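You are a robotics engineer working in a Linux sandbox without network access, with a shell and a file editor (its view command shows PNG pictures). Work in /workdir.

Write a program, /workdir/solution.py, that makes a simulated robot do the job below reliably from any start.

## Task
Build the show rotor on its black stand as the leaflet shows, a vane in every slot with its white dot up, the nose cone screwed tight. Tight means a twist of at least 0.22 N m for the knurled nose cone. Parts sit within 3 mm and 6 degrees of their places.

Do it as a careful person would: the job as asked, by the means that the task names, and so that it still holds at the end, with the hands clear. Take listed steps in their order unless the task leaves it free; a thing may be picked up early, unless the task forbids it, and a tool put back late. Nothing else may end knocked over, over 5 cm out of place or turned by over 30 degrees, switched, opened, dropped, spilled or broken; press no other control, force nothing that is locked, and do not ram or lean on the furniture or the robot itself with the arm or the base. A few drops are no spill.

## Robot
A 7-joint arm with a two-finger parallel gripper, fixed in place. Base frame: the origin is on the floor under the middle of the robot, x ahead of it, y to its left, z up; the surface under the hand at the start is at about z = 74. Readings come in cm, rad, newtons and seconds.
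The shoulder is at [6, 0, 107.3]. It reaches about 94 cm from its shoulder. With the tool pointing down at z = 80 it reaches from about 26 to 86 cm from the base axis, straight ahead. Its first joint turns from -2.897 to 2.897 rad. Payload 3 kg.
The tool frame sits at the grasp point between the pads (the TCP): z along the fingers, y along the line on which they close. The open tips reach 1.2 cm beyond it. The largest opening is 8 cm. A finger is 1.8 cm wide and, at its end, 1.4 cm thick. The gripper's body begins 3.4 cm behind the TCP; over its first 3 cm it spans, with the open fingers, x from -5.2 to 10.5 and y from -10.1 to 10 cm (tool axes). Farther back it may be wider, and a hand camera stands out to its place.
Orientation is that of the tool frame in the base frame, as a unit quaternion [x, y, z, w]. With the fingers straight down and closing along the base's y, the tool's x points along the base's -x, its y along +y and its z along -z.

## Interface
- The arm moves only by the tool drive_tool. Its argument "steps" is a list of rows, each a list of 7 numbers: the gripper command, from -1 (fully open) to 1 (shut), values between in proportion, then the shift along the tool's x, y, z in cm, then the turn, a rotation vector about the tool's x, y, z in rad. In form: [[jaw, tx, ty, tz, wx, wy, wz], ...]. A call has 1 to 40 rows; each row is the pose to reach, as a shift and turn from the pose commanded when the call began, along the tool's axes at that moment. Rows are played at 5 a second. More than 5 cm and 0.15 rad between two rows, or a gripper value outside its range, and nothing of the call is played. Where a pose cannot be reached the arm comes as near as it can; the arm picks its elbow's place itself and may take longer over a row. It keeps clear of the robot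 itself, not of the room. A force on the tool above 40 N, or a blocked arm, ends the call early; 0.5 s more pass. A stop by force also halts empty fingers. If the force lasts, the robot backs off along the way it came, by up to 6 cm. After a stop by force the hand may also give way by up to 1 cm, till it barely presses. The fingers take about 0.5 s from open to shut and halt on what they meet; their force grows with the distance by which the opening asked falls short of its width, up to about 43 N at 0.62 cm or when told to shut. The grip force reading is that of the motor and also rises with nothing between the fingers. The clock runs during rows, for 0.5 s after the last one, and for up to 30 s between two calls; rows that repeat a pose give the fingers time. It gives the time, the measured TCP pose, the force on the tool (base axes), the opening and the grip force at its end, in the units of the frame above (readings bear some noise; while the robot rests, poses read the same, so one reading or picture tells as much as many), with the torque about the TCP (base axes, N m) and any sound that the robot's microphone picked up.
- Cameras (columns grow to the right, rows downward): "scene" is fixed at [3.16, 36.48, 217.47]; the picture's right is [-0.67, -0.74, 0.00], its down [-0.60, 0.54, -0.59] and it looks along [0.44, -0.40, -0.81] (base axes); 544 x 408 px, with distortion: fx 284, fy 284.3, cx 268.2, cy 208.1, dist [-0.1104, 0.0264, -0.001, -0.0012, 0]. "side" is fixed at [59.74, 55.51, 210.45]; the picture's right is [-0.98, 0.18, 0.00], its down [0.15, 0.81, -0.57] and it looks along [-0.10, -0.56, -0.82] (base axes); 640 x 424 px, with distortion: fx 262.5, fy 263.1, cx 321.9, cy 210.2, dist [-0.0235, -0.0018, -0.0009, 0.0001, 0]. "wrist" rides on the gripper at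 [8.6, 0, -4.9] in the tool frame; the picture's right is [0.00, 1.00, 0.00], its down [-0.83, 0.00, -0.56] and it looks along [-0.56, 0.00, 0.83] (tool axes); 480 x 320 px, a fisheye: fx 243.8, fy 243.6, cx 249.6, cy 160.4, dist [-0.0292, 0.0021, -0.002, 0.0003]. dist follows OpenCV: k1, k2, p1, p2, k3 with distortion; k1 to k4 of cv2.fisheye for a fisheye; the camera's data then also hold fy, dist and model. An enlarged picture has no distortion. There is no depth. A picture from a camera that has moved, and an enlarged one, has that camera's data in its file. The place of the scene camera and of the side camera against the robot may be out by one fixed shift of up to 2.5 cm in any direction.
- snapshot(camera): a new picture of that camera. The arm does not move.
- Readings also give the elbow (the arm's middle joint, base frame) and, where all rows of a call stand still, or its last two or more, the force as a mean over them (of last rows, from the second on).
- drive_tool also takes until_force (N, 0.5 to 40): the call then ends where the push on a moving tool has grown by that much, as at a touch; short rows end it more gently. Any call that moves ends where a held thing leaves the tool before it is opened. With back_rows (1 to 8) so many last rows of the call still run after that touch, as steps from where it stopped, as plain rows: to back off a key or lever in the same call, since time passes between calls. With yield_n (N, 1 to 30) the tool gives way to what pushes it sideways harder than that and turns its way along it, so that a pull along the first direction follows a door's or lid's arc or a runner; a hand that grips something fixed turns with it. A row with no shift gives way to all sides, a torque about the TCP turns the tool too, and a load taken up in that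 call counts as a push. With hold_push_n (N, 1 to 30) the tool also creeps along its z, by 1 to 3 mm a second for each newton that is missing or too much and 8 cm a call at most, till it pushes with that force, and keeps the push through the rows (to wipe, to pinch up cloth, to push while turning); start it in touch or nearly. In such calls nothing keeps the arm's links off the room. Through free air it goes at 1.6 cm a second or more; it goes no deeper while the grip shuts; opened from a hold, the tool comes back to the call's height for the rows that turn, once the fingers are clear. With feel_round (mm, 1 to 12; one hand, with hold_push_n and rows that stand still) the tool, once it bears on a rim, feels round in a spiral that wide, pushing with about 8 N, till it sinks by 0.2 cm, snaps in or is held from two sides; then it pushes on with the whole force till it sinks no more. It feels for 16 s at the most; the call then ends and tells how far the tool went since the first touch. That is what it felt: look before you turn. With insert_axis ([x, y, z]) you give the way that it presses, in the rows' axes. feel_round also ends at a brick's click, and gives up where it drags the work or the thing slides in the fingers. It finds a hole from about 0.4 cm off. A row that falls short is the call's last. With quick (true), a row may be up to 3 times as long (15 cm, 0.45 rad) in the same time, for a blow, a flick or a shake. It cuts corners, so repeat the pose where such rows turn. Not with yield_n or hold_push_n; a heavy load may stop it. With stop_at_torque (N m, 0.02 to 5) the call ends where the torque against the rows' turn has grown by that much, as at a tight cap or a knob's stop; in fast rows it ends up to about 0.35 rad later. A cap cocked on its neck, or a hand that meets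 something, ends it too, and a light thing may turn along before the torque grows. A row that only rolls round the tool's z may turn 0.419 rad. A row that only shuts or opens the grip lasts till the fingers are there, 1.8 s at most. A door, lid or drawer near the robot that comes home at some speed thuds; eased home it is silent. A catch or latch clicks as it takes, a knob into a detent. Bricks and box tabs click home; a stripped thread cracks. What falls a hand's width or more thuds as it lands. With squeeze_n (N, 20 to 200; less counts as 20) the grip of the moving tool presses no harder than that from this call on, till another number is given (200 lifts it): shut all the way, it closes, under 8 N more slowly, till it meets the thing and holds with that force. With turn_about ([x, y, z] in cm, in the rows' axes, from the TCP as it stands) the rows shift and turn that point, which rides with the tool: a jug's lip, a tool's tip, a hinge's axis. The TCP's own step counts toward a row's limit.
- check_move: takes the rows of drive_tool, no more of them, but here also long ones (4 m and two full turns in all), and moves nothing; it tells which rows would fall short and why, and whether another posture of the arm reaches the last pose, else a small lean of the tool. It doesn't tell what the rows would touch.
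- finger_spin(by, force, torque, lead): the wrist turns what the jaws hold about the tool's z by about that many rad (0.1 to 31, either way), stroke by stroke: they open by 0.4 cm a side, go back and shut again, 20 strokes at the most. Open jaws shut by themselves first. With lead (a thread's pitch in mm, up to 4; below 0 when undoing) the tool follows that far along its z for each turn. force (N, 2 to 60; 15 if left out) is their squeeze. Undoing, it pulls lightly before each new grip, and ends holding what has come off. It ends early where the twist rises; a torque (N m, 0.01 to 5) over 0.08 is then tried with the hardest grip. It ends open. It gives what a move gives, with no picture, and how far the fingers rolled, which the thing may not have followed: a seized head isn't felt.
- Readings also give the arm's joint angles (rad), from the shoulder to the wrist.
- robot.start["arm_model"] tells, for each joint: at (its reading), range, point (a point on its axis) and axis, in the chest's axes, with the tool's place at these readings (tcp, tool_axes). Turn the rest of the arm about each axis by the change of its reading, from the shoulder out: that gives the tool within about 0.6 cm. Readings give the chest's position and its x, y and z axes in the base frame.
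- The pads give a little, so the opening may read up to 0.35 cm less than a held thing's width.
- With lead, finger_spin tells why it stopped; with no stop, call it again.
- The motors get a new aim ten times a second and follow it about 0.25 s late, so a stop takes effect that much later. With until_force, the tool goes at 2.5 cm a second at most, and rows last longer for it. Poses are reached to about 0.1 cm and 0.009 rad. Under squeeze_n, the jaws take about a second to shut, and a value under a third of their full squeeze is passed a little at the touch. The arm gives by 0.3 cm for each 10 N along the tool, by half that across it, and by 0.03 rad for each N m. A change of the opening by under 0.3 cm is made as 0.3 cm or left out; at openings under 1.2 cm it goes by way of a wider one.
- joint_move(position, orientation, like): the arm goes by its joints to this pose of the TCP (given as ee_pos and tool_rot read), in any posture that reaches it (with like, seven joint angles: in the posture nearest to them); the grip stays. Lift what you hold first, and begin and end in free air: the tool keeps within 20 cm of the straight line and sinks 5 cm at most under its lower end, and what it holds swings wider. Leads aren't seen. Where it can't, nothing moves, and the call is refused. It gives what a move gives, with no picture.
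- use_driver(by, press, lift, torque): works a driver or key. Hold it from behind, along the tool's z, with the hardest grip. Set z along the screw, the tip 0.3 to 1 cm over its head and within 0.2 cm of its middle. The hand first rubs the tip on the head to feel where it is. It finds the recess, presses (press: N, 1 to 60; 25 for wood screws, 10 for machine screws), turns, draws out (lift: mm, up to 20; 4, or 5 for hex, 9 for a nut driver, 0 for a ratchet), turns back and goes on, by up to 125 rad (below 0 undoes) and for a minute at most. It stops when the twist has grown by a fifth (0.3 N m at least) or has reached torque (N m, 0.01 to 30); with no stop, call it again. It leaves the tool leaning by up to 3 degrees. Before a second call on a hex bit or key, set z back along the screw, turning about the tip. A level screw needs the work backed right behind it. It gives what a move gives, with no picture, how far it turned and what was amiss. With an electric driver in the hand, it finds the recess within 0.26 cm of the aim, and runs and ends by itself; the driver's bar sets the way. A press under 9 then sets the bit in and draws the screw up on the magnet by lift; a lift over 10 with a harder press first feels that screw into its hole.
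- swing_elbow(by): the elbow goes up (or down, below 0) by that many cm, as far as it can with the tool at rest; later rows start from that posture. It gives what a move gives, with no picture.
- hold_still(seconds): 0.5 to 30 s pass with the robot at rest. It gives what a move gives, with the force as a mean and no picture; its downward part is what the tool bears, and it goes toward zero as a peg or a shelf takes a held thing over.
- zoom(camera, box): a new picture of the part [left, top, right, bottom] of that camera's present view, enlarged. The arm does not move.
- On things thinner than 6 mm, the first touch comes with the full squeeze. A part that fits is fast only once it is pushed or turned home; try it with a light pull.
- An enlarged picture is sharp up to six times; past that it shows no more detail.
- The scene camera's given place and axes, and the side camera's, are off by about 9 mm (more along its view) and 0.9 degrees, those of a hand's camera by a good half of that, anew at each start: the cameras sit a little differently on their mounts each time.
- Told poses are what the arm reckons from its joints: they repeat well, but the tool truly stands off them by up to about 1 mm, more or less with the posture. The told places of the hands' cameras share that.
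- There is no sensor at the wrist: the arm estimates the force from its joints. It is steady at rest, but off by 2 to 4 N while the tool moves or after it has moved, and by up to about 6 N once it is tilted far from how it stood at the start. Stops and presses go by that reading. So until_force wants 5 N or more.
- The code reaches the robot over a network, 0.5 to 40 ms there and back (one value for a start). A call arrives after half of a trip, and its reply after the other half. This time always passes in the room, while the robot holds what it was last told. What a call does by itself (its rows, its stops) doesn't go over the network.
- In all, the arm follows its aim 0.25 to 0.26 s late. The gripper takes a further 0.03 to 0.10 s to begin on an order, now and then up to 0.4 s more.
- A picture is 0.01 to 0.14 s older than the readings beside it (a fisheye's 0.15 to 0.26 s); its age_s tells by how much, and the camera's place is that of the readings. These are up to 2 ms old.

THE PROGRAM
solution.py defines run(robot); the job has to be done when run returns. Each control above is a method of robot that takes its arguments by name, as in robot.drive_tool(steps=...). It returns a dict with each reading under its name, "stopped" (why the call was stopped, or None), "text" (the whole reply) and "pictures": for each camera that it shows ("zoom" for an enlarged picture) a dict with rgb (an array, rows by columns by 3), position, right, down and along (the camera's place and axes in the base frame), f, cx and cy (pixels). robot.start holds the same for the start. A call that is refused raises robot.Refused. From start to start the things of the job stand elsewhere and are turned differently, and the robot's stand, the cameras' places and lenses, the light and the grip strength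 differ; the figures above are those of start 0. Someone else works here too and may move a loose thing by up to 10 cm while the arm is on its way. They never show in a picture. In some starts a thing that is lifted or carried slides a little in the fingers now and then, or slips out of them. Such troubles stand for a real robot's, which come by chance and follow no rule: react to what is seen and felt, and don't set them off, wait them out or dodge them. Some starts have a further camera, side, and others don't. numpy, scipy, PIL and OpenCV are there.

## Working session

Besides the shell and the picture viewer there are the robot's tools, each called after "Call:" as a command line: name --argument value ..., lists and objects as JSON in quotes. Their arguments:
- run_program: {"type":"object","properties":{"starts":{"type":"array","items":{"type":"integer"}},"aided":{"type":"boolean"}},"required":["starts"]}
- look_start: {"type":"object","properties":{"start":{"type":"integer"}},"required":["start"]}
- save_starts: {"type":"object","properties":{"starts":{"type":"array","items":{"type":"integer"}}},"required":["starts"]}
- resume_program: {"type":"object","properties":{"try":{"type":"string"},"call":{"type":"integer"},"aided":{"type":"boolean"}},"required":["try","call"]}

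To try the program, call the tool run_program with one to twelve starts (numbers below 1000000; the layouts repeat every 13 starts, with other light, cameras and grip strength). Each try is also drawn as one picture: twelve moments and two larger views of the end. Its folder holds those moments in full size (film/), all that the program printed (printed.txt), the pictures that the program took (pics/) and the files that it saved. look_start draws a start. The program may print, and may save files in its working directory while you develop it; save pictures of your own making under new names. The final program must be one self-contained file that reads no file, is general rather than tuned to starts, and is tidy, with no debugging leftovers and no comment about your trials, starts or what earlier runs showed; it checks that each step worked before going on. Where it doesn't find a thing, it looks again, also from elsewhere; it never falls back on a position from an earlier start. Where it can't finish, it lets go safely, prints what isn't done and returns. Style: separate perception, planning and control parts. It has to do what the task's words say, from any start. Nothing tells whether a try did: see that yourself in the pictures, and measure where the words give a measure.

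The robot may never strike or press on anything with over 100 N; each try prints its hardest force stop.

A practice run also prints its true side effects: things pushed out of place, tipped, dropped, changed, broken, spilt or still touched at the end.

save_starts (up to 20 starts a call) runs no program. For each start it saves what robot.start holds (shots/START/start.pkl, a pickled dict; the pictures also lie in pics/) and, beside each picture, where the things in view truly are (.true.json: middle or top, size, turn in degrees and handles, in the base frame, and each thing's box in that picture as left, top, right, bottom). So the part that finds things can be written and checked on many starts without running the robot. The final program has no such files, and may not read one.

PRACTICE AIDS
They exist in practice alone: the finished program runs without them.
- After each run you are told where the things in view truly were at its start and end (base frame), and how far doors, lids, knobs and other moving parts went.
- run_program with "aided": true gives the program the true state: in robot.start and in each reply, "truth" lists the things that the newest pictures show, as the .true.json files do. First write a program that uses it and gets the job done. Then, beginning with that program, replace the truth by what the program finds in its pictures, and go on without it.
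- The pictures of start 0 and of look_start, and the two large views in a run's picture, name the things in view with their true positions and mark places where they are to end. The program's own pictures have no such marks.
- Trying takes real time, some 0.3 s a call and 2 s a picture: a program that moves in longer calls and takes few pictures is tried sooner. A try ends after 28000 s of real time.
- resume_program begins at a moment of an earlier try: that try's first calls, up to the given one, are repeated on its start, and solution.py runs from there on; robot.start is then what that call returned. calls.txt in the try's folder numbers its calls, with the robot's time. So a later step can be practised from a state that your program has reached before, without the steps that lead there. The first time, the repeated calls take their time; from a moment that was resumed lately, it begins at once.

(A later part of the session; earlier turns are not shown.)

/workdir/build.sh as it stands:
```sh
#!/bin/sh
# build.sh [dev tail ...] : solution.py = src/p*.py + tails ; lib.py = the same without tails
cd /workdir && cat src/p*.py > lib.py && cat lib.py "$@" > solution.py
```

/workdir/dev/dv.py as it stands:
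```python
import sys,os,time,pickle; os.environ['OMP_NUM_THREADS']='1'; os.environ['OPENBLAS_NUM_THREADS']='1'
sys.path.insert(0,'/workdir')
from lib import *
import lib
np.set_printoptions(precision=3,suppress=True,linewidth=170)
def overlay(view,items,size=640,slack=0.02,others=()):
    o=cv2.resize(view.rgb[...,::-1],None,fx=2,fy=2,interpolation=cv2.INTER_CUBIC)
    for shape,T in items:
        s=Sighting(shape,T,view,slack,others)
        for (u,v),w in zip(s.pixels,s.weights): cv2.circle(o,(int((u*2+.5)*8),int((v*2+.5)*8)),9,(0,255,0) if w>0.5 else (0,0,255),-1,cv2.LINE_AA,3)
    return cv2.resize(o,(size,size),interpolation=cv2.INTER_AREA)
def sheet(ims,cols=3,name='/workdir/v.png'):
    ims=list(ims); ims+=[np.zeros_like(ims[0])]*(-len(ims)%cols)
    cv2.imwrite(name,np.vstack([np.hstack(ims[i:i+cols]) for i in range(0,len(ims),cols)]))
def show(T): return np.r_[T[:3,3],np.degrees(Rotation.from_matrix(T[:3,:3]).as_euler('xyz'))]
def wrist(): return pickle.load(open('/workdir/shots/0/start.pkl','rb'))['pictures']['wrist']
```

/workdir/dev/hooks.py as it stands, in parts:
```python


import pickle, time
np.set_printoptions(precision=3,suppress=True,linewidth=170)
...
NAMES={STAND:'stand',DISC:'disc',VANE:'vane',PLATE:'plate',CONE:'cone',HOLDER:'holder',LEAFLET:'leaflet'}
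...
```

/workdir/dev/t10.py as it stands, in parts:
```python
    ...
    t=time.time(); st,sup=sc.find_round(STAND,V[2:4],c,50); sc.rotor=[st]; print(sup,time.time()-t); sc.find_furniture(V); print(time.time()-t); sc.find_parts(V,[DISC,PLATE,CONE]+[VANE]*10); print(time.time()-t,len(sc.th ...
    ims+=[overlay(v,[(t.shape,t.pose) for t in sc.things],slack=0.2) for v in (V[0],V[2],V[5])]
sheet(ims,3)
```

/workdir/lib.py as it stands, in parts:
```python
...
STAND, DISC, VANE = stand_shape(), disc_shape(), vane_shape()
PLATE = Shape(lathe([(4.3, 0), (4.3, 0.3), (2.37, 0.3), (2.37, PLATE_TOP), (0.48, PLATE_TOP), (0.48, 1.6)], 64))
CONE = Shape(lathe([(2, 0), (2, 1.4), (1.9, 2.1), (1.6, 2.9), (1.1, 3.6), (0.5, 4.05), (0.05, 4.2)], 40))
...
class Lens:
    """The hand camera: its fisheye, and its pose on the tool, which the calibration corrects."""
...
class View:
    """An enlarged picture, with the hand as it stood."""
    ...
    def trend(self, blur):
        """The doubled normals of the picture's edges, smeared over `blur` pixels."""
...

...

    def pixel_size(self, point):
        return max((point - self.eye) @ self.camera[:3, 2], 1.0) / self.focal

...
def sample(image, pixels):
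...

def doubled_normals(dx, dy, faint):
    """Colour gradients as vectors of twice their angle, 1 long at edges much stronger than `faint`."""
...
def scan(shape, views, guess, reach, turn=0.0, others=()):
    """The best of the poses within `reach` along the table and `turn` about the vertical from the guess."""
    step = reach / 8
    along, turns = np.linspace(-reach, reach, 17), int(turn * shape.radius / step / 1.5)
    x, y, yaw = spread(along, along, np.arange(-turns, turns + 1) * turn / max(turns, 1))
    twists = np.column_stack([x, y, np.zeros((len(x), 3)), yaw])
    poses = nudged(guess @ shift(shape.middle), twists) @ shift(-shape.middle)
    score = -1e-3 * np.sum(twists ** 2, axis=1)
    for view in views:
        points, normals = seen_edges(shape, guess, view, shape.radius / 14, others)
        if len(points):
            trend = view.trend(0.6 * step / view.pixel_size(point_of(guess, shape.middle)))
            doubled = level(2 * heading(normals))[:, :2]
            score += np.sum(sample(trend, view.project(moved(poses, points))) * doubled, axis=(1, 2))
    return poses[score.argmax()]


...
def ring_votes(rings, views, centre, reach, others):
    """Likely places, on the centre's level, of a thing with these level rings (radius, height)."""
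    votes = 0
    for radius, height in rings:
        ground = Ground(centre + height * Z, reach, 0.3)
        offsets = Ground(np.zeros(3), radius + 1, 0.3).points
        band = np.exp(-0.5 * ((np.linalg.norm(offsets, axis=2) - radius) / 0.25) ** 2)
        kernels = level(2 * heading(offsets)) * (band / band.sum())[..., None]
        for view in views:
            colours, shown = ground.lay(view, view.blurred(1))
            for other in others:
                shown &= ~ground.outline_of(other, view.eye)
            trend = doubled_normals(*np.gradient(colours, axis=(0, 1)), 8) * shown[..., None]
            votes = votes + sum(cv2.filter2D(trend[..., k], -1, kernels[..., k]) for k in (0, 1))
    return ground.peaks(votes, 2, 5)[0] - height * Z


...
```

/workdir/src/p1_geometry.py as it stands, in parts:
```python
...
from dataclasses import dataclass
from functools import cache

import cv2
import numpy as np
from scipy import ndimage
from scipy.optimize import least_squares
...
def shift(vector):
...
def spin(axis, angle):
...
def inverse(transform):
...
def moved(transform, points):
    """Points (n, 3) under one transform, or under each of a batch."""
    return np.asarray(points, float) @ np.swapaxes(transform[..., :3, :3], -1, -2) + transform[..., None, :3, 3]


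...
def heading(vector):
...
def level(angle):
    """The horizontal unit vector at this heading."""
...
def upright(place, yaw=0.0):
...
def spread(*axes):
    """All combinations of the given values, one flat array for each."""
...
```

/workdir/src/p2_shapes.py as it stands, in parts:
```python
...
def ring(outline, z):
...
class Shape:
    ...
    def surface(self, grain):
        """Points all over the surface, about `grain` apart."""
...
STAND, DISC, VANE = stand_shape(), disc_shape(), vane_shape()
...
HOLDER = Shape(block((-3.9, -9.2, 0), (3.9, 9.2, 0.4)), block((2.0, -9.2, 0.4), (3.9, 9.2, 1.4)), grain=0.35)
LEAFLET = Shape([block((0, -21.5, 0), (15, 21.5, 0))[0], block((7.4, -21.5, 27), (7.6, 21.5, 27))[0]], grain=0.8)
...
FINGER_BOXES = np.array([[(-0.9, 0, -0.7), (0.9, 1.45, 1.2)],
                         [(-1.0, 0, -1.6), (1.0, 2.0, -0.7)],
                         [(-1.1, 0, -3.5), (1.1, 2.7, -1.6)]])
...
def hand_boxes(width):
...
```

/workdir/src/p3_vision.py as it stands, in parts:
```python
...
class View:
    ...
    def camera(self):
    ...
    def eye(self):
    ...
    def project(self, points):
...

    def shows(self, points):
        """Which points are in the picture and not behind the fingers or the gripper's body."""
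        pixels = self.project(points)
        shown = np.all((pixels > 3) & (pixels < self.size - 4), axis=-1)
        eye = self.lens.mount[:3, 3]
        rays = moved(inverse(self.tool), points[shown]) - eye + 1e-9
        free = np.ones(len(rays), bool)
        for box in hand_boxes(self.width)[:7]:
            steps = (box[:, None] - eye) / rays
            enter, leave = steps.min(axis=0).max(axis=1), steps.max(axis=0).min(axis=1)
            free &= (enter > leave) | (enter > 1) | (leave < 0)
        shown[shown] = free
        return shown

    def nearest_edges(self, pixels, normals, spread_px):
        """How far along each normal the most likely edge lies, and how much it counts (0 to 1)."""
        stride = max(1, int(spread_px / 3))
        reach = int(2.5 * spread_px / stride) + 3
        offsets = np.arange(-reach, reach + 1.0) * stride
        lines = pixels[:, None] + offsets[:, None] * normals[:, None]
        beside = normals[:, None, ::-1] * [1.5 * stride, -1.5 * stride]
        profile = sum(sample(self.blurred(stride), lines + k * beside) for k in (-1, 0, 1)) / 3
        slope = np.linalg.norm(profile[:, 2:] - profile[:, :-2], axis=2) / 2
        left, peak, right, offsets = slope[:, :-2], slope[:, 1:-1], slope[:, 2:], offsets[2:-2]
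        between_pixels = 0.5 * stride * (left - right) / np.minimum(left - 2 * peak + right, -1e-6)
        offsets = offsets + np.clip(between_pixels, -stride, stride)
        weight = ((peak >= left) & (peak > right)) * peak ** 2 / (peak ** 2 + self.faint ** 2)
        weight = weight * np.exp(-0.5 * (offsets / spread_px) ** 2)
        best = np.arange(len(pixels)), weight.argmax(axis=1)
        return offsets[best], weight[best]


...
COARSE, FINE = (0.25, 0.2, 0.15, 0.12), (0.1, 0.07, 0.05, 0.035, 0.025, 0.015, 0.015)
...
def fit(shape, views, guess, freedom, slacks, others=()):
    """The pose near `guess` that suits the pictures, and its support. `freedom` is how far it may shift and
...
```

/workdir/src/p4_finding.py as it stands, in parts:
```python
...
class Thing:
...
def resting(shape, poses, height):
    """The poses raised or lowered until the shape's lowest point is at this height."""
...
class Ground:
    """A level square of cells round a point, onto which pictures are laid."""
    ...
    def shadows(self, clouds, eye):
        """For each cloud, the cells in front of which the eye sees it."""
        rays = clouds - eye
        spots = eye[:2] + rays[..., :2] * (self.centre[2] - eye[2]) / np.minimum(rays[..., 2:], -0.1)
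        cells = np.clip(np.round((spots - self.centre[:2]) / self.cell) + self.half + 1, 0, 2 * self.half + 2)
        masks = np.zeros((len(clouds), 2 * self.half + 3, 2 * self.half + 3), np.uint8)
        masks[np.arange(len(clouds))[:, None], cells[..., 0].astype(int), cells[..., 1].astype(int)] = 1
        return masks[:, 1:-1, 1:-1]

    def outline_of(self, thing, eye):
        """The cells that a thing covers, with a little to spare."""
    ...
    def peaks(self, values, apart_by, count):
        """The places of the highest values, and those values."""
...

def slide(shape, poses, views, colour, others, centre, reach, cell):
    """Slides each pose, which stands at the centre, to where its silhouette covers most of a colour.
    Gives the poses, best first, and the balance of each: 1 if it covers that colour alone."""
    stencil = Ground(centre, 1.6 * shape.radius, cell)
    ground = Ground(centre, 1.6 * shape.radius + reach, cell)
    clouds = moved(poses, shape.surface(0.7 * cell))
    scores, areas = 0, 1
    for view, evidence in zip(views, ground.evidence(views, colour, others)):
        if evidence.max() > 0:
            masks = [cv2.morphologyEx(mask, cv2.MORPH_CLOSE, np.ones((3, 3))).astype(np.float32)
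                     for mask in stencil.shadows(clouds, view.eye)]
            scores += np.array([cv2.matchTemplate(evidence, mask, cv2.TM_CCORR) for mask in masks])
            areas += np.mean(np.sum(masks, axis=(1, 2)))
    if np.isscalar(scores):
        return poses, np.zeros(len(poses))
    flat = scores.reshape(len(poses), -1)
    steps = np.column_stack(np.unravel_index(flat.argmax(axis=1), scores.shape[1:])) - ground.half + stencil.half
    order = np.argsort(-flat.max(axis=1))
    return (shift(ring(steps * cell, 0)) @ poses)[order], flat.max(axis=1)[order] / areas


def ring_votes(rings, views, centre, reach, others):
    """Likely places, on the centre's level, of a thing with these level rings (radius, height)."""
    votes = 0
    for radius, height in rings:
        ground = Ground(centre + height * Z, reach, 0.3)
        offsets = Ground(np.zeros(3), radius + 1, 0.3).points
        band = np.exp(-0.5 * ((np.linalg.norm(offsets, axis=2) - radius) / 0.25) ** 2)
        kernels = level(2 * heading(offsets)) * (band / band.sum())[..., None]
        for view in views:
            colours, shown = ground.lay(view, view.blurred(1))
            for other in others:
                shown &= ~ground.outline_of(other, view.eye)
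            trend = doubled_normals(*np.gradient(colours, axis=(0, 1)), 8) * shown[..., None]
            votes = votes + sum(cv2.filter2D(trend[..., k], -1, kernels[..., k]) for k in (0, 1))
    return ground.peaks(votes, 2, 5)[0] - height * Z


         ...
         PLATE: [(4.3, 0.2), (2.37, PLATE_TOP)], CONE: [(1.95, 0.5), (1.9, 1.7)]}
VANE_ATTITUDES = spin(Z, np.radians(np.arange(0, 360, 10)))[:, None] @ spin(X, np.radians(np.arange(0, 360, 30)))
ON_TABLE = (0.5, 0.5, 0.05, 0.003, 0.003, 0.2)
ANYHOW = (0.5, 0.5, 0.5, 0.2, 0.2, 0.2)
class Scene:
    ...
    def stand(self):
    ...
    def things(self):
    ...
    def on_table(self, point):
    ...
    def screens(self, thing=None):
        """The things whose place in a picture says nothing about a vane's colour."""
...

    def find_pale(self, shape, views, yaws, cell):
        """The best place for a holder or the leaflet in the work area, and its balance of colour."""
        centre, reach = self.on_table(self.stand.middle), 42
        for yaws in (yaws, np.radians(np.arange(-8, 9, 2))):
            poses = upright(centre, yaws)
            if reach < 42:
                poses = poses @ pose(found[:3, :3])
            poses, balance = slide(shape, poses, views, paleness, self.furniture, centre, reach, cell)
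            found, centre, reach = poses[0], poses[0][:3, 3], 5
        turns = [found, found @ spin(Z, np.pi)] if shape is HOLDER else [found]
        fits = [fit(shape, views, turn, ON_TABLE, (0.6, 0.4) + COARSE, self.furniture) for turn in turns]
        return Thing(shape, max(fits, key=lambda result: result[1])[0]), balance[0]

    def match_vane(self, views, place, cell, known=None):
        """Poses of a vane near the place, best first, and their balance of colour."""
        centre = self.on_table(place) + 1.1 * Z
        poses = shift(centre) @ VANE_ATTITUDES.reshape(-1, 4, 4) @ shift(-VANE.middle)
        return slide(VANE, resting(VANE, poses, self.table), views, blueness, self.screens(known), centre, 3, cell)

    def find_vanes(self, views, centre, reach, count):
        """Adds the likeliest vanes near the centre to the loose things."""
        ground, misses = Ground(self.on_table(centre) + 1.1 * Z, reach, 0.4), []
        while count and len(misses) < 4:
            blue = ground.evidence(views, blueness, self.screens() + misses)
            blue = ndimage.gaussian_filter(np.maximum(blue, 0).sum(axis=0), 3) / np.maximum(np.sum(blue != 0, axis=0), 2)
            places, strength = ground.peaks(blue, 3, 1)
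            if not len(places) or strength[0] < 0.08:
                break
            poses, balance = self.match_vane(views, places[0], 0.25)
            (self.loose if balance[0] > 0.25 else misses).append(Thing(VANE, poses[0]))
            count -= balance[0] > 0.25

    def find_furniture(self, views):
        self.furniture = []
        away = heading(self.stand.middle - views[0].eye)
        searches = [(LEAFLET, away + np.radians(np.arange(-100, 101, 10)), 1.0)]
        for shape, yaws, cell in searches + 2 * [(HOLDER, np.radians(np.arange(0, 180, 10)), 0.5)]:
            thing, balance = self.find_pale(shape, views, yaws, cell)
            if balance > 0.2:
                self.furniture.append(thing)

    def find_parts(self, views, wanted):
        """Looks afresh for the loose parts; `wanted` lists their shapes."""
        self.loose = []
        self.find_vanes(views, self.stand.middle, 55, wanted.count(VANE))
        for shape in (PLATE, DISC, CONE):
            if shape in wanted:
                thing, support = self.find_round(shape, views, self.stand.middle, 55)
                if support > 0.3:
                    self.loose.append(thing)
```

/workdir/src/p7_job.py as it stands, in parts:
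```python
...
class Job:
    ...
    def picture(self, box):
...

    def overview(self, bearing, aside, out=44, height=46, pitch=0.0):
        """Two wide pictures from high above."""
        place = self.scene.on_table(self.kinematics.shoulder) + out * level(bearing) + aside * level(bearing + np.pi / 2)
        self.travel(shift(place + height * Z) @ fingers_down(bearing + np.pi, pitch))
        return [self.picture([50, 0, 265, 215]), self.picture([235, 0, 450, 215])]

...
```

View /workdir/v.png

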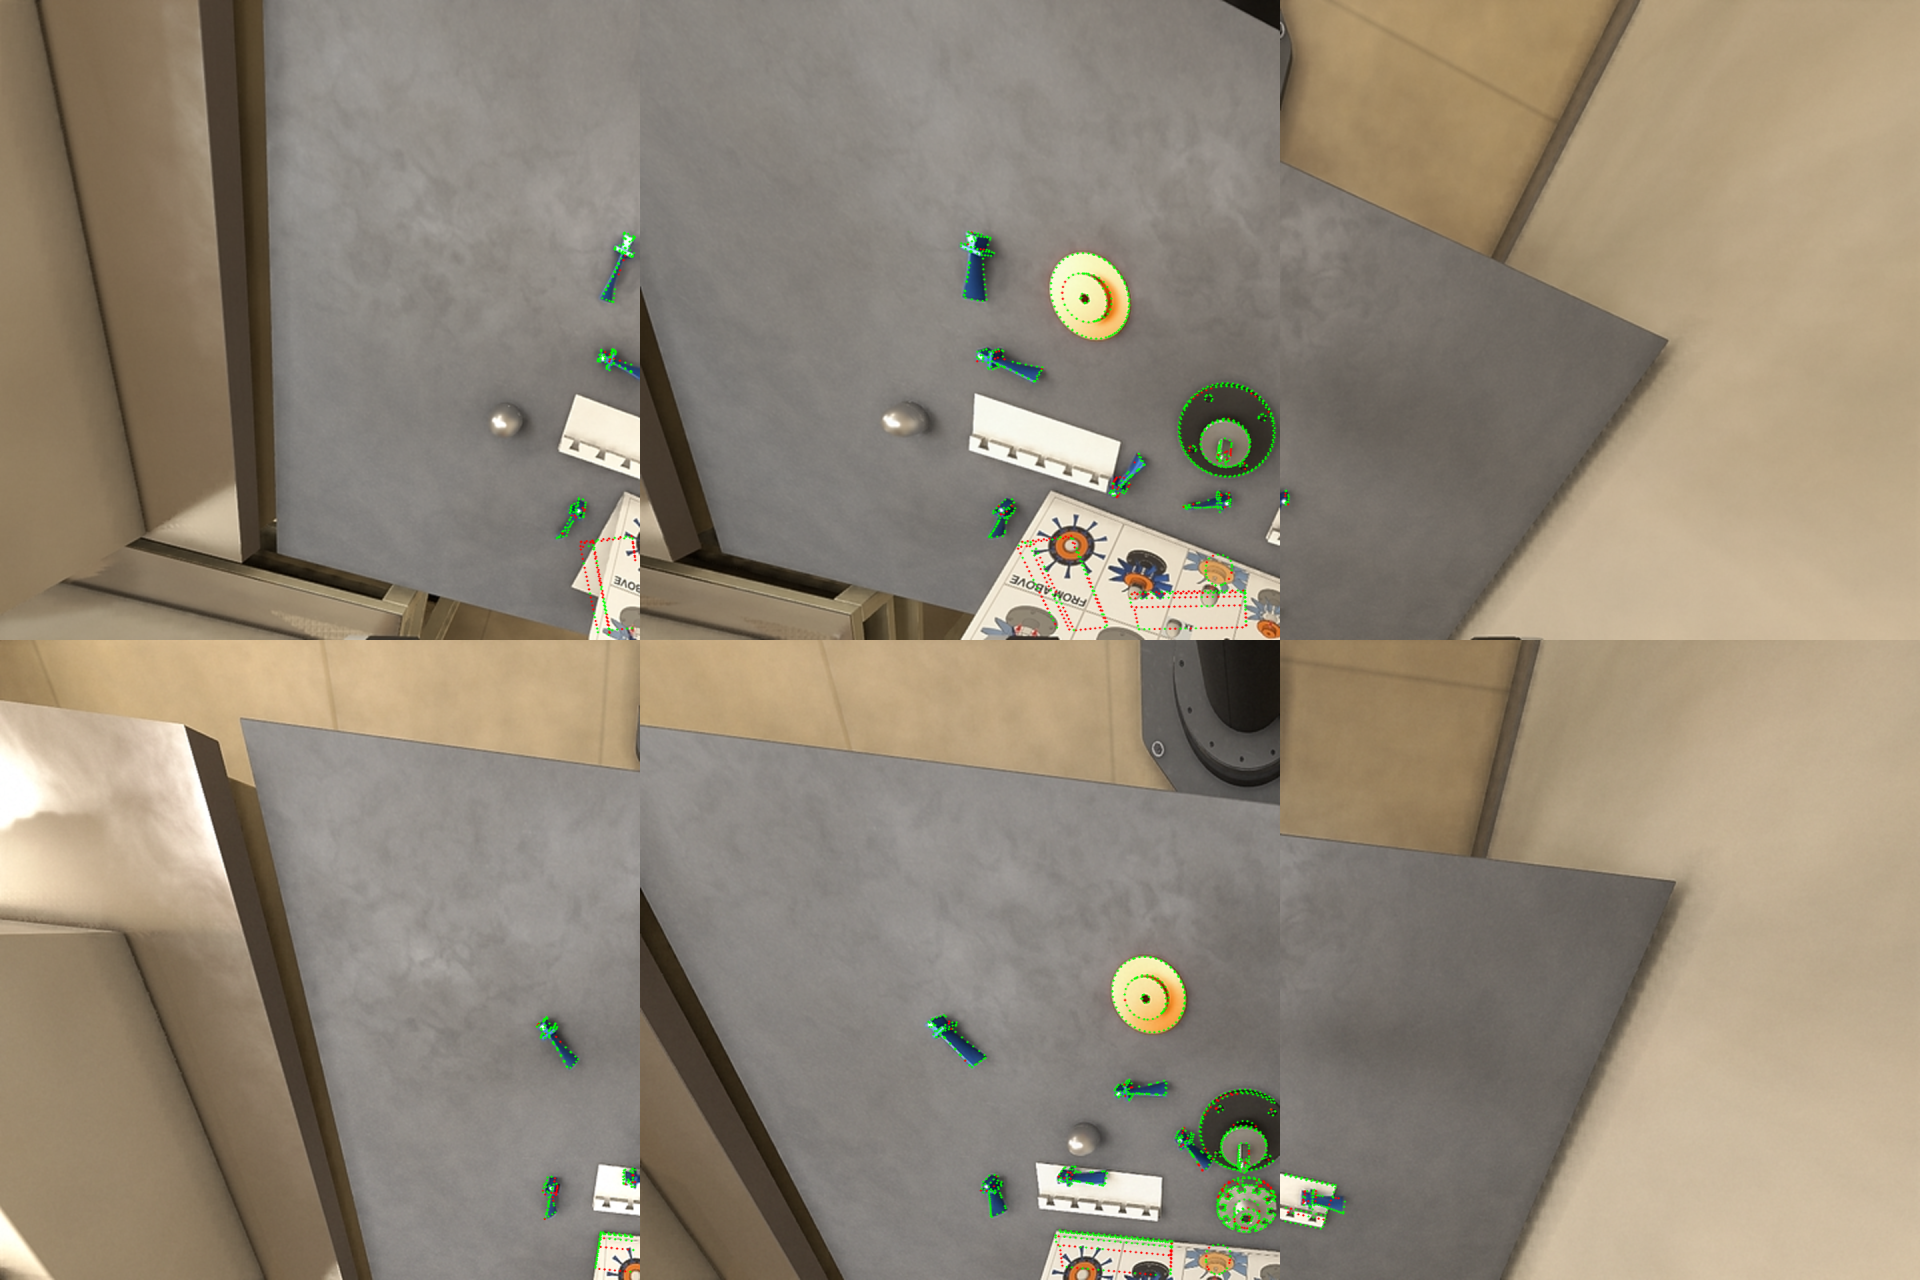

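```bash
cd /workdir && python3 - <<'EOF'
p='src/p3_vision.py'; s=open(p).read()
a=s.index('    def shows(self, points):'); b=s.index('    def nearest_edges')
s=s[:a]+'''    @cached_property
    def hand_depth(self):
        """For every fourth pixel, how far ahead of the camera the fingers or the gripper's body are."""
        pixels = np.stack(np.meshgrid(*(np.arange(2, size, 4) for size in self.size)), axis=2)
        rays = np.dstack([(pixels - self.centre) / self.focal, np.ones(pixels.shape[:2])]) @ self.lens.mount[:3, :3].T
        depth = np.full(pixels.shape[:2], np.inf)
        for box in hand_boxes(self.width)[:2 * len(FINGER_BOXES) + 1]:
            steps = (box - self.lens.mount[:3, 3])[:, None, None] / (rays + 1e-9)
            enter, leave = steps.min(axis=0).max(axis=2), steps.max(axis=0).min(axis=2)
            depth = np.where((0 < enter) & (enter < leave), np.minimum(depth, enter), depth)
        return ndimage.minimum_filter(depth, 3)

    def shows(self, points):
        """Which points are in the picture and not behind the hand."""
        pixels, depth = self.project(points), (points - self.eye) @ self.camera[:3, 2]
        cells = (np.clip(pixels, 0, self.size - 4) / 4).astype(int)
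        inside = np.all((pixels > 3) & (pixels < self.size - 4), axis=-1)
        return inside & (depth > 0.5) & (depth < self.hand_depth[cells[..., 1], cells[..., 0]])

'''+s[b:]
open(p,'w').write(s)
p='src/p1_geometry.py'; s=open(p).read()
s=s.replace("import cache\n","import cache, cached_property\n"); open(p,'w').write(s)
p='src/p4_finding.py'; s=open(p).read()
a=s.index('def slide('); b=s.index('def ring_votes')
s=s[:a]+'''def slide(shape, poses, views, colour, others, centre, reach, cell):
    """Slides each pose, which stands at the centre, to where its silhouette covers most of a colour and
    leaves least round it. Gives the poses, best first, and the best one's balance (1 if it is all that colour)."""
    stencil = Ground(centre, 1.5 * shape.radius, cell)
    ground = Ground(centre, 1.5 * shape.radius + reach, cell)
    views = [view for view in views if view.shows(ground.points[::4, ::4]).any()]
    if not views:
        return poses, 0.0
    clouds, maps = moved(poses, shape.surface(0.7 * cell)).astype(np.float32), ground.evidence(views, colour, others)
    scores, masks = 0, []
    for view, evidence in zip(views, maps):
        masks.append([cv2.morphologyEx(mask, cv2.MORPH_CLOSE, np.ones((3, 3))).astype(np.float32)
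                      for mask in stencil.shadows(clouds, view.eye)])
        scores += np.array([cv2.matchTemplate(evidence, 1.5 * mask - 0.5 * cv2.dilate(mask, np.ones((5, 5))),
                                              cv2.TM_CCORR) for mask in masks[-1]])
    flat = scores.reshape(len(poses), -1)
    corners = np.column_stack(np.unravel_index(flat.argmax(axis=1), scores.shape[1:]))
    order = np.argsort(-flat.max(axis=1))
    (i, j), size = corners[order[0]], 2 * stencil.half + 1
    covered = maps[:, i:i + size, j:j + size] * np.array([mask[order[0]] for mask in masks])
    slid = shift(ring((corners - ground.half + stencil.half) * cell, 0)) @ poses
    return slid[order], covered.sum() / (np.abs(covered).sum() + 2 / cell ** 2)


'''+s[b:]
s=s.replace('''        rays = clouds - eye
        spots = eye[:2] + rays[..., :2] * (self.centre[2] - eye[2]) / np.minimum(rays[..., 2:], -0.1)
        cells = np.clip(np.round((spots - self.centre[:2]) / self.cell) + self.half + 1, 0, 2 * self.half + 2)
        masks = np.zeros((len(clouds), 2 * self.half + 3, 2 * self.half + 3), np.uint8)
        masks[np.arange(len(clouds))[:, None], cells[..., 0].astype(int), cells[..., 1].astype(int)] = 1
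''','''        x, y, z = np.moveaxis(clouds - eye.astype(np.float32), 2, 0)
        start = ((eye - self.centre) / self.cell).tolist()
        stretch = -start[2] / np.minimum(z, -0.1)
        i, j = (np.clip(ray * stretch + (begin + self.half + 1.5), 0, 2 * self.half + 2).astype(int)
                for ray, begin in zip((x, y), start))
        masks = np.zeros((len(clouds), 2 * self.half + 3, 2 * self.half + 3), np.uint8)
        masks[np.arange(len(clouds))[:, None], i, j] = 1
''')
s=s.replace("VANE_ATTITUDES = spin(Z, np.radians(np.arange(0, 360, 10)))[:, None] @ spin(X, np.radians(np.arange(0, 360, 30)))\n","")
a=s.index('    def find_pale('); b=s.index('    def find_parts')
s=s[:a]+'''    def find_pale(self, shape, views, yaws, cell):
        """The best place for a holder or the leaflet in the work area, and its balance of colour."""
        found, reach = upright(self.on_table(self.stand.middle)), 42
        for turns in (yaws, np.radians(np.arange(-9, 10, 3))):
            poses, balance = slide(shape, found @ spin(Z, turns), views, paleness, self.furniture, found[:3, 3], reach, cell)
            found, reach = poses[0], 6
        turns = [found, found @ spin(Z, np.pi)] if shape is HOLDER else [found]
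        fits = [fit(shape, views, turn, ON_TABLE, (0.6, 0.4) + COARSE, self.furniture) for turn in turns]
        return Thing(shape, max(fits, key=lambda result: result[1])[0]), balance

    def match_vane(self, views, place, rolls, cell, known=None):
        """Poses of a vane near the place, best first, and the balance of colour."""
        centre = self.on_table(place) + 1.1 * Z
        yaws, rolls = spread(np.radians(np.arange(0, 360, 12)), np.radians(rolls))
        poses = resting(VANE, shift(centre) @ spin(Z, yaws) @ spin(X, rolls) @ shift(-VANE.middle), self.table)
        return slide(VANE, poses, views, blueness, self.screens(known), centre, 3, cell)

    def find_vanes(self, views, centre, reach, count):
        """Adds the likeliest vanes near the centre to the loose things."""
        ground = Ground(self.on_table(centre) + 1.1 * Z, reach, 0.4)
        maps = ground.evidence(views, blueness, self.screens())
        seen, misses = np.maximum(np.sum(maps != 0, axis=0), 2), 0
        while count and misses < 4:
            places, strength = ground.peaks(ndimage.gaussian_filter(np.maximum(maps, 0).sum(axis=0) / seen, 3), 3, 1)
            if not len(places) or strength[0] < 0.08:
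                break
            poses, balance = self.match_vane(views, places[0], (0, 90, -90), 0.25)
            vane = Thing(VANE, poses[0])
            maps *= ~np.array([ground.outline_of(vane, view.eye) for view in views])
            maps *= np.linalg.norm(ground.points - places[0], axis=2) > 1
            if balance > 0.2:
                self.loose.append(vane)
                count -= 1
            else:
                misses += 1

    def find_furniture(self, views):
        self.furniture = []
        away = heading(self.stand.middle - np.mean([view.eye for view in views], axis=0))
        searches = [(LEAFLET, away + np.radians(np.arange(-100, 101, 10)), 1.0)]
        for shape, yaws, cell in searches + 2 * [(HOLDER, np.radians(np.arange(0, 180, 10)), 0.5)]:
            thing, balance = self.find_pale(shape, views, yaws, cell)
            if balance > 0.1:
                self.furniture.append(thing)

'''+s[b:]
open(p,'w').write(s)
p='src/p7_job.py'; s=open(p).read()
s=s.replace('''        return [self.picture([50, 0, 265, 215]), self.picture([235, 0, 450, 215])]''','''        lefts = [(aside < 0) * 105 + 90] if aside else [50, 235]
        return [self.picture([left, 0, left + 215, 215]) for left in lefts]''').replace('"""Two wide pictures from high above."""','"""Wide pictures from high above."""').replace("height=46, pitch=0.0","height=46, pitch=-0.05")
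open(p,'w').write(s)
EOF
./build.sh dev/hooks.py dev/tail_collect.py; sed -i 's/(V\[0\],V\[2\],V\[5\])/(V[1],V[2],V[3])/' dev/t10.py; python3 dev/t10.py 3 8
```

```text
0.8087249264588565 1.1900482177734375
4.393315315246582
46.388742446899414 17
0.8013516262579145 1.2071268558502197
3.9887313842773438
37.973888635635376 17
```

View /workdir/v.png

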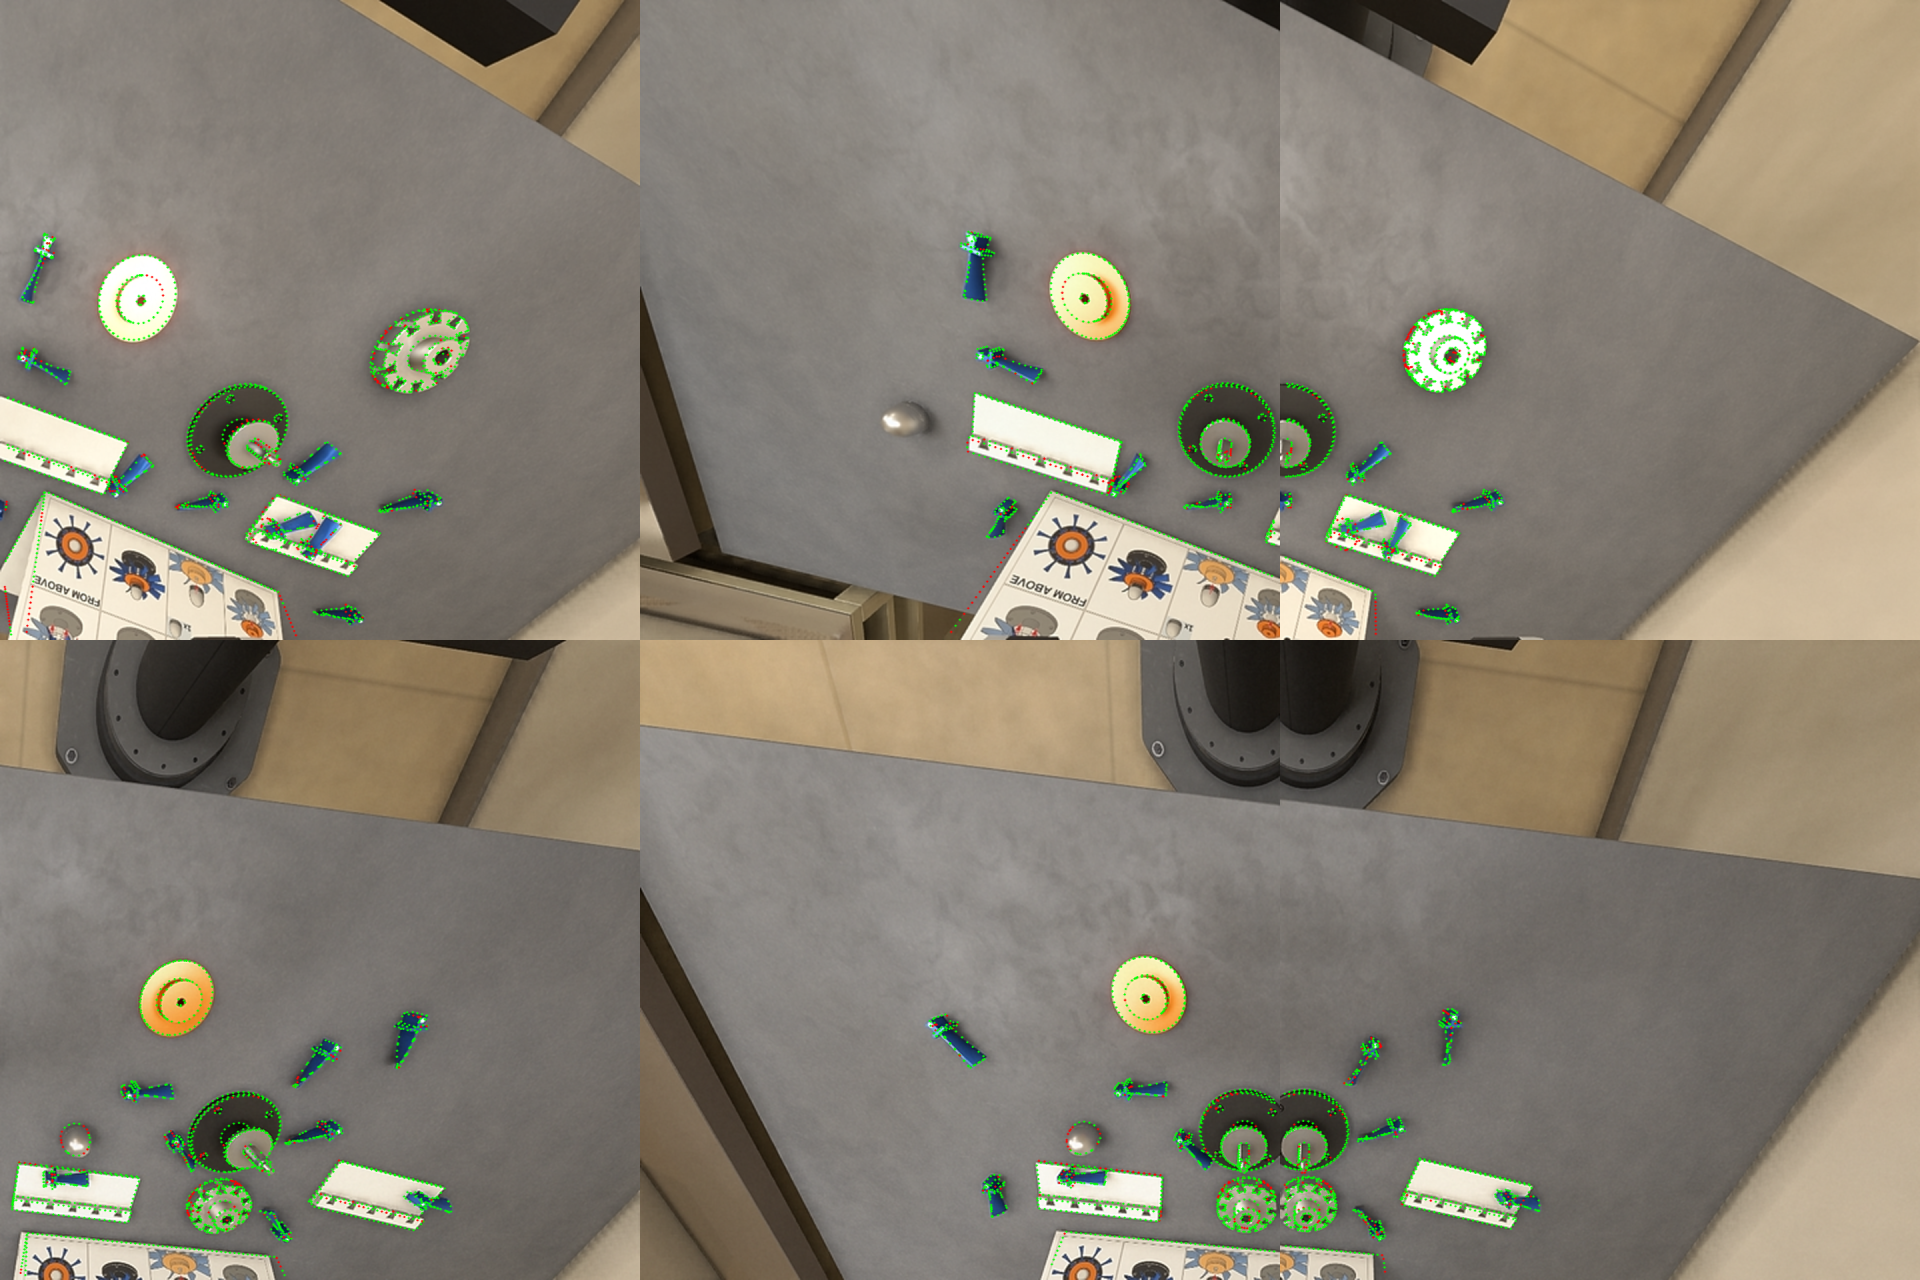

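```bash
cd /workdir && python3 -m cProfile -s cumtime dev/t10.py 3 | grep -E "lib.py|matchT|morph|remap|filter" | head -24 | cut -c1-130
```

```text
        1    0.001    0.001   73.302   73.302 lib.py:743(find_parts)
        4    0.003    0.001   60.090   15.023 lib.py:687(find_round)
       20    0.613    0.031   50.299    2.515 lib.py:491(scan)
     5260   33.096    0.006   33.124    0.006 lib.py:369(project)
       16    0.366    0.023   16.316    1.020 lib.py:615(slide)
    12204   16.094    0.001   16.170    0.001 lib.py:51(moved)
        1    0.038    0.038   14.373   14.373 lib.py:715(find_vanes)
       10    0.003    0.000   14.035    1.404 lib.py:708(match_vane)
     4054   13.366    0.003   13.366    0.003 {matchTemplate}
        4    0.070    0.018    6.304    1.576 lib.py:639(ring_votes)
       25    0.001    0.000    4.276    0.171 lib.py:483(fit)
       25    0.023    0.001    4.270    0.171 lib.py:465(adjust)
      451    0.016    0.000    4.050    0.009 lib.py:446(__init__)
      506    0.032    0.000    3.999    0.008 lib.py:434(seen_edges)
      120    0.002    0.000    3.371    0.028 lib.py:652(<genexpr>)
       80    3.369    0.042    3.369    0.042 {filter2D}
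        1    0.000    0.000    3.115    3.115 lib.py:734(find_furniture)
        3    0.001    0.000    3.114    1.038 lib.py:698(find_pale)
     3274    1.133    0.000    3.058    0.001 lib.py:201(hides)
      506    0.072    0.000    2.462    0.005 lib.py:425(unscreened)
      120    0.010    0.000    2.125    0.018 lib.py:594(lay)
     1330    0.023    0.000    1.752    0.001 lib.py:414(sample)
        1    0.000    0.000    1.671    1.671 lib.py:1(<module>)
       17    0.009    0.001    1.609    0.095 lib.py:598(evidence)
```

Call:
run_program --starts '[5]' --aided true

```text
start 5: the program ran to its end; ended at 147 s after 86 calls; force stops 0; side effects: none; picture: runs/008_start5/film.png
truly, at the start (base frame, cm): slotted rotor disc middle [35.7, 22.9, 76.1], turned -97.0 degrees; locking plate middle [48.1, -1.0, 75.0], turned 118.0 degrees; rotor vane middle [72.1, 24.9, 75.2], turned 12.0 degrees; rotor vane middle [58.1, 50.4, 75.2], turned 0.0 degrees; rotor vane middle [73.8, 10.7, 75.2], turned 99.0 degrees; rotor vane middle [44.9, 11.4, 75.2], turned -180.0 degrees; rotor vane middle [59.1, 60.8, 75.2], turned 35.0 degrees; rotor vane middle [63.3, -20.8, 75.2], turned -166.0 degrees; rotor vane middle [57.6, -12.4, 75.2], turned 0.0 degrees; rotor vane middle [74.7, -2.6, 75.2], turned -100.0 degrees; rotor vane middle [66.2, 13.7, 75.2], turned -124.0 degrees; rotor vane middle [72.0, -19.6, 75.2], turned -34.0 degrees; knurled nose cone middle [46.1, -11.6, 76.1], turned -172.0 degrees; vane holder middle [67.4, -4.0, 74.7], turned -90.0 degrees
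truly, at the end (base frame, cm): slotted rotor disc middle [35.7, 22.9, 76.1], turned -97.0 degrees; locking plate middle [48.1, -1.0, 75.0], turned 118.0 degrees; rotor vane middle [72.1, 24.9, 75.2], turned 12.0 degrees; rotor vane middle [58.1, 50.4, 75.2], turned 0.0 degrees; rotor vane middle [73.8, 10.7, 75.2], turned 99.0 degrees; rotor vane middle [44.9, 11.4, 75.2], turned -180.0 degrees; rotor vane middle [59.1, 60.8, 75.2], turned 35.0 degrees; rotor vane middle [63.3, -20.8, 75.2], turned -166.0 degrees; rotor vane middle [57.6, -12.4, 75.2], turned 0.0 degrees; rotor vane middle [74.7, -2.6, 75.2], turned -100.0 degrees; rotor vane middle [66.2, 13.7, 75.2], turned -124.0 degrees; rotor vane middle [72.0, -19.6, 75.2], turned -34.0 degrees; knurled nose cone middle [39.8, -10.3, 76.1], turned -172.0 degrees; vane holder middle [67.4, 36.0, 74.7], turned -90.0 degrees; show rotor leaflet middle [90.0, 13.9, 87.3], turned -86.0 degrees; vane holder middle [67.4, -4.0, 74.7], turned -90.0 degrees
cal 0.82 [57.49  16.053 74.029 -0.018 -0.042 90.181] [ 0.001  0.218  0.471  0.143 -0.71   0.047]
['s', 'v', 'v', 'v', 'v', 'v', 'v', 'v', 'v', 'v', 'v', 'p', 'd', 'c', 'l', 'h', 'h'] 2.3 36.5
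a pose is out of reach
a pose is out of reach
a pose is out of reach
a pose is out of reach
a pose is out of reach
a pose is out of reach
```

```bash
cd /workdir && python3 - <<'EOF'
p='src/p3_vision.py'; s=open(p).read()
s=s.replace('''    def pixel_size(self, point):''','''    def project_many(self, poses, points):
        """The pixels of a shape's points at each of many poses."""
        rows = (inverse(self.camera) @ poses)[:, :3].transpose(1, 0, 2).reshape(-1, 4).astype(np.float32)
        x, y, z = (rows @ np.vstack([points.T, np.ones(len(points))]).astype(np.float32)).reshape(3, len(poses), -1)
        scale = self.focal / np.maximum(z, 0.1)
        return np.stack([x * scale + float(self.centre[0]), y * scale + float(self.centre[1])], axis=2)

    def pixel_size(self, point):''')
s=s.replace('''            doubled = level(2 * heading(normals))[:, :2]
            score += np.sum(sample(trend, view.project(moved(poses, points))) * doubled, axis=(1, 2))''','''            doubled = level(2 * heading(normals))[:, :2].astype(np.float32).ravel()
            score += sample(trend, view.project_many(poses, points)).reshape(len(poses), -1) @ doubled''')
s=s.replace("shape.radius / 14, others","shape.radius / 9, others")
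s=s.replace('''    step = reach / 8
    along, turns = np.linspace(-reach, reach, 17), int''','''    step = reach / 6
    along, turns = np.linspace(-reach, reach, 13), int''')
open(p,'w').write(s)
p='src/p4_finding.py'; s=open(p).read()
a=s.index('    scores, masks = 0, []'); b=s.index('    flat = scores.reshape')
s=s[:a]+'''    spectrum, masks, padded = 0, [], [fft.next_fast_len(len(maps[0]), True)] * 2
    for view, evidence in zip(views, maps):
        masks.append(np.array([cv2.morphologyEx(mask, cv2.MORPH_CLOSE, np.ones((3, 3)))
                               for mask in stencil.shadows(clouds, view.eye)], np.float32))
        stencils = 1.5 * masks[-1] - 0.5 * np.array([cv2.dilate(mask, np.ones((5, 5))) for mask in masks[-1]])
        spectrum += fft.rfft2(evidence, padded) * fft.rfft2(stencils, padded).conj()
    steps = 2 * (ground.half - stencil.half) + 1
    scores = fft.irfft2(spectrum, padded)[:, :steps, :steps]
'''+s[b:]
s=s.replace('''            votes = votes + sum(cv2.filter2D(trend[..., k], -1, kernels[..., k]) for k in (0, 1))''','''        votes += sum(cv2.filter2D(trend[..., k], -1, kernels[..., k]) for k in (0, 1))''').replace("            trend = doubled_normals(*np.gradient(colours","            trend += doubled_normals(*np.gradient(colours").replace('''        for view in views:
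            colours, shown''','''        trend = 0
        for view in views:
            colours, shown''')
open(p,'w').write(s)
p='src/p1_geometry.py'; s=open(p).read()
s=s.replace("from scipy import ndimage","from scipy import fft, ndimage")
s=s.replace("np.asarray(points, float) @ np.swapaxes(transform[..., :3, :3], -1, -2) + transform","np.asarray(points, float) @ np.swapaxes(transform[..., :3, :3], -1, -2).copy() + transform")
open(p,'w').write(s)
EOF
./build.sh; python3 -m cProfile -s cumtime dev/t10.py 3 | grep -E "lib.py|matchT|morph|remap|filter" | head -12 | cut -c1-130
cat >> dev/dv.py <<'EOF'
SH=dict(stand=STAND,disc=DISC,vane=VANE,plate=PLATE,cone=CONE,holder=HOLDER,leaflet=LEAFLET); NAMES={v:k for k,v in SH.items()}
def load(run):
    import glob
    D=pickle.load(open(glob.glob(f'/workdir/runs/{run}*/log.pkl')[0],'rb')); lens=Lens(wrist()); lens.mount=D['mount']; lens.cast=D['cast']
    D['lens']=lens
    class L:
        def __getitem__(s,i):
            l=D['log'][i]; v=View(l['pic'],lens,l['place'],l['width']); v.tag=l['tag']; v.no=i; return v
        def tagged(s,*t): return [s[i] for i,l in enumerate(D['log']) if l['tag'] in t]
        def __len__(s): return len(D['log'])
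    return D,L()
EOF
cat > dev/t11.py <<'EOF'
from dv import *
D,L=load('008'); V=L.tagged('plate','cone','holder','leaflet'); print([v.tag for v in V])
sheet([cv2.resize(v.rgb[...,::-1],(400,400),interpolation=cv2.INTER_AREA) for v in V],5)
EOF
python3 dev/t11.py
```

```text
        1    0.000    0.000    8.564    8.564 lib.py:753(find_parts)
        4    0.003    0.001    7.955    1.989 lib.py:697(find_round)
       25    0.001    0.000    4.247    0.170 lib.py:490(fit)
       25    0.022    0.001    4.242    0.170 lib.py:472(adjust)
      451    0.016    0.000    4.051    0.009 lib.py:453(__init__)
      506    0.031    0.000    3.876    0.008 lib.py:441(seen_edges)
        4    0.084    0.021    3.434    0.858 lib.py:648(ring_votes)
     3274    1.002    0.000    2.963    0.001 lib.py:201(hides)
       16    0.122    0.008    2.796    0.175 lib.py:622(slide)
      506    0.069    0.000    2.537    0.005 lib.py:432(unscreened)
        1    0.000    0.000    2.448    2.448 lib.py:744(find_furniture)
        3    0.002    0.001    2.448    0.816 lib.py:708(find_pale)
['plate', 'plate', 'plate', 'plate', 'plate', 'cone', 'cone', 'cone', 'cone', 'cone', 'leaflet', 'leaflet', 'leaflet', 'holder', 'holder', 'holder', 'holder', 'holder']
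```

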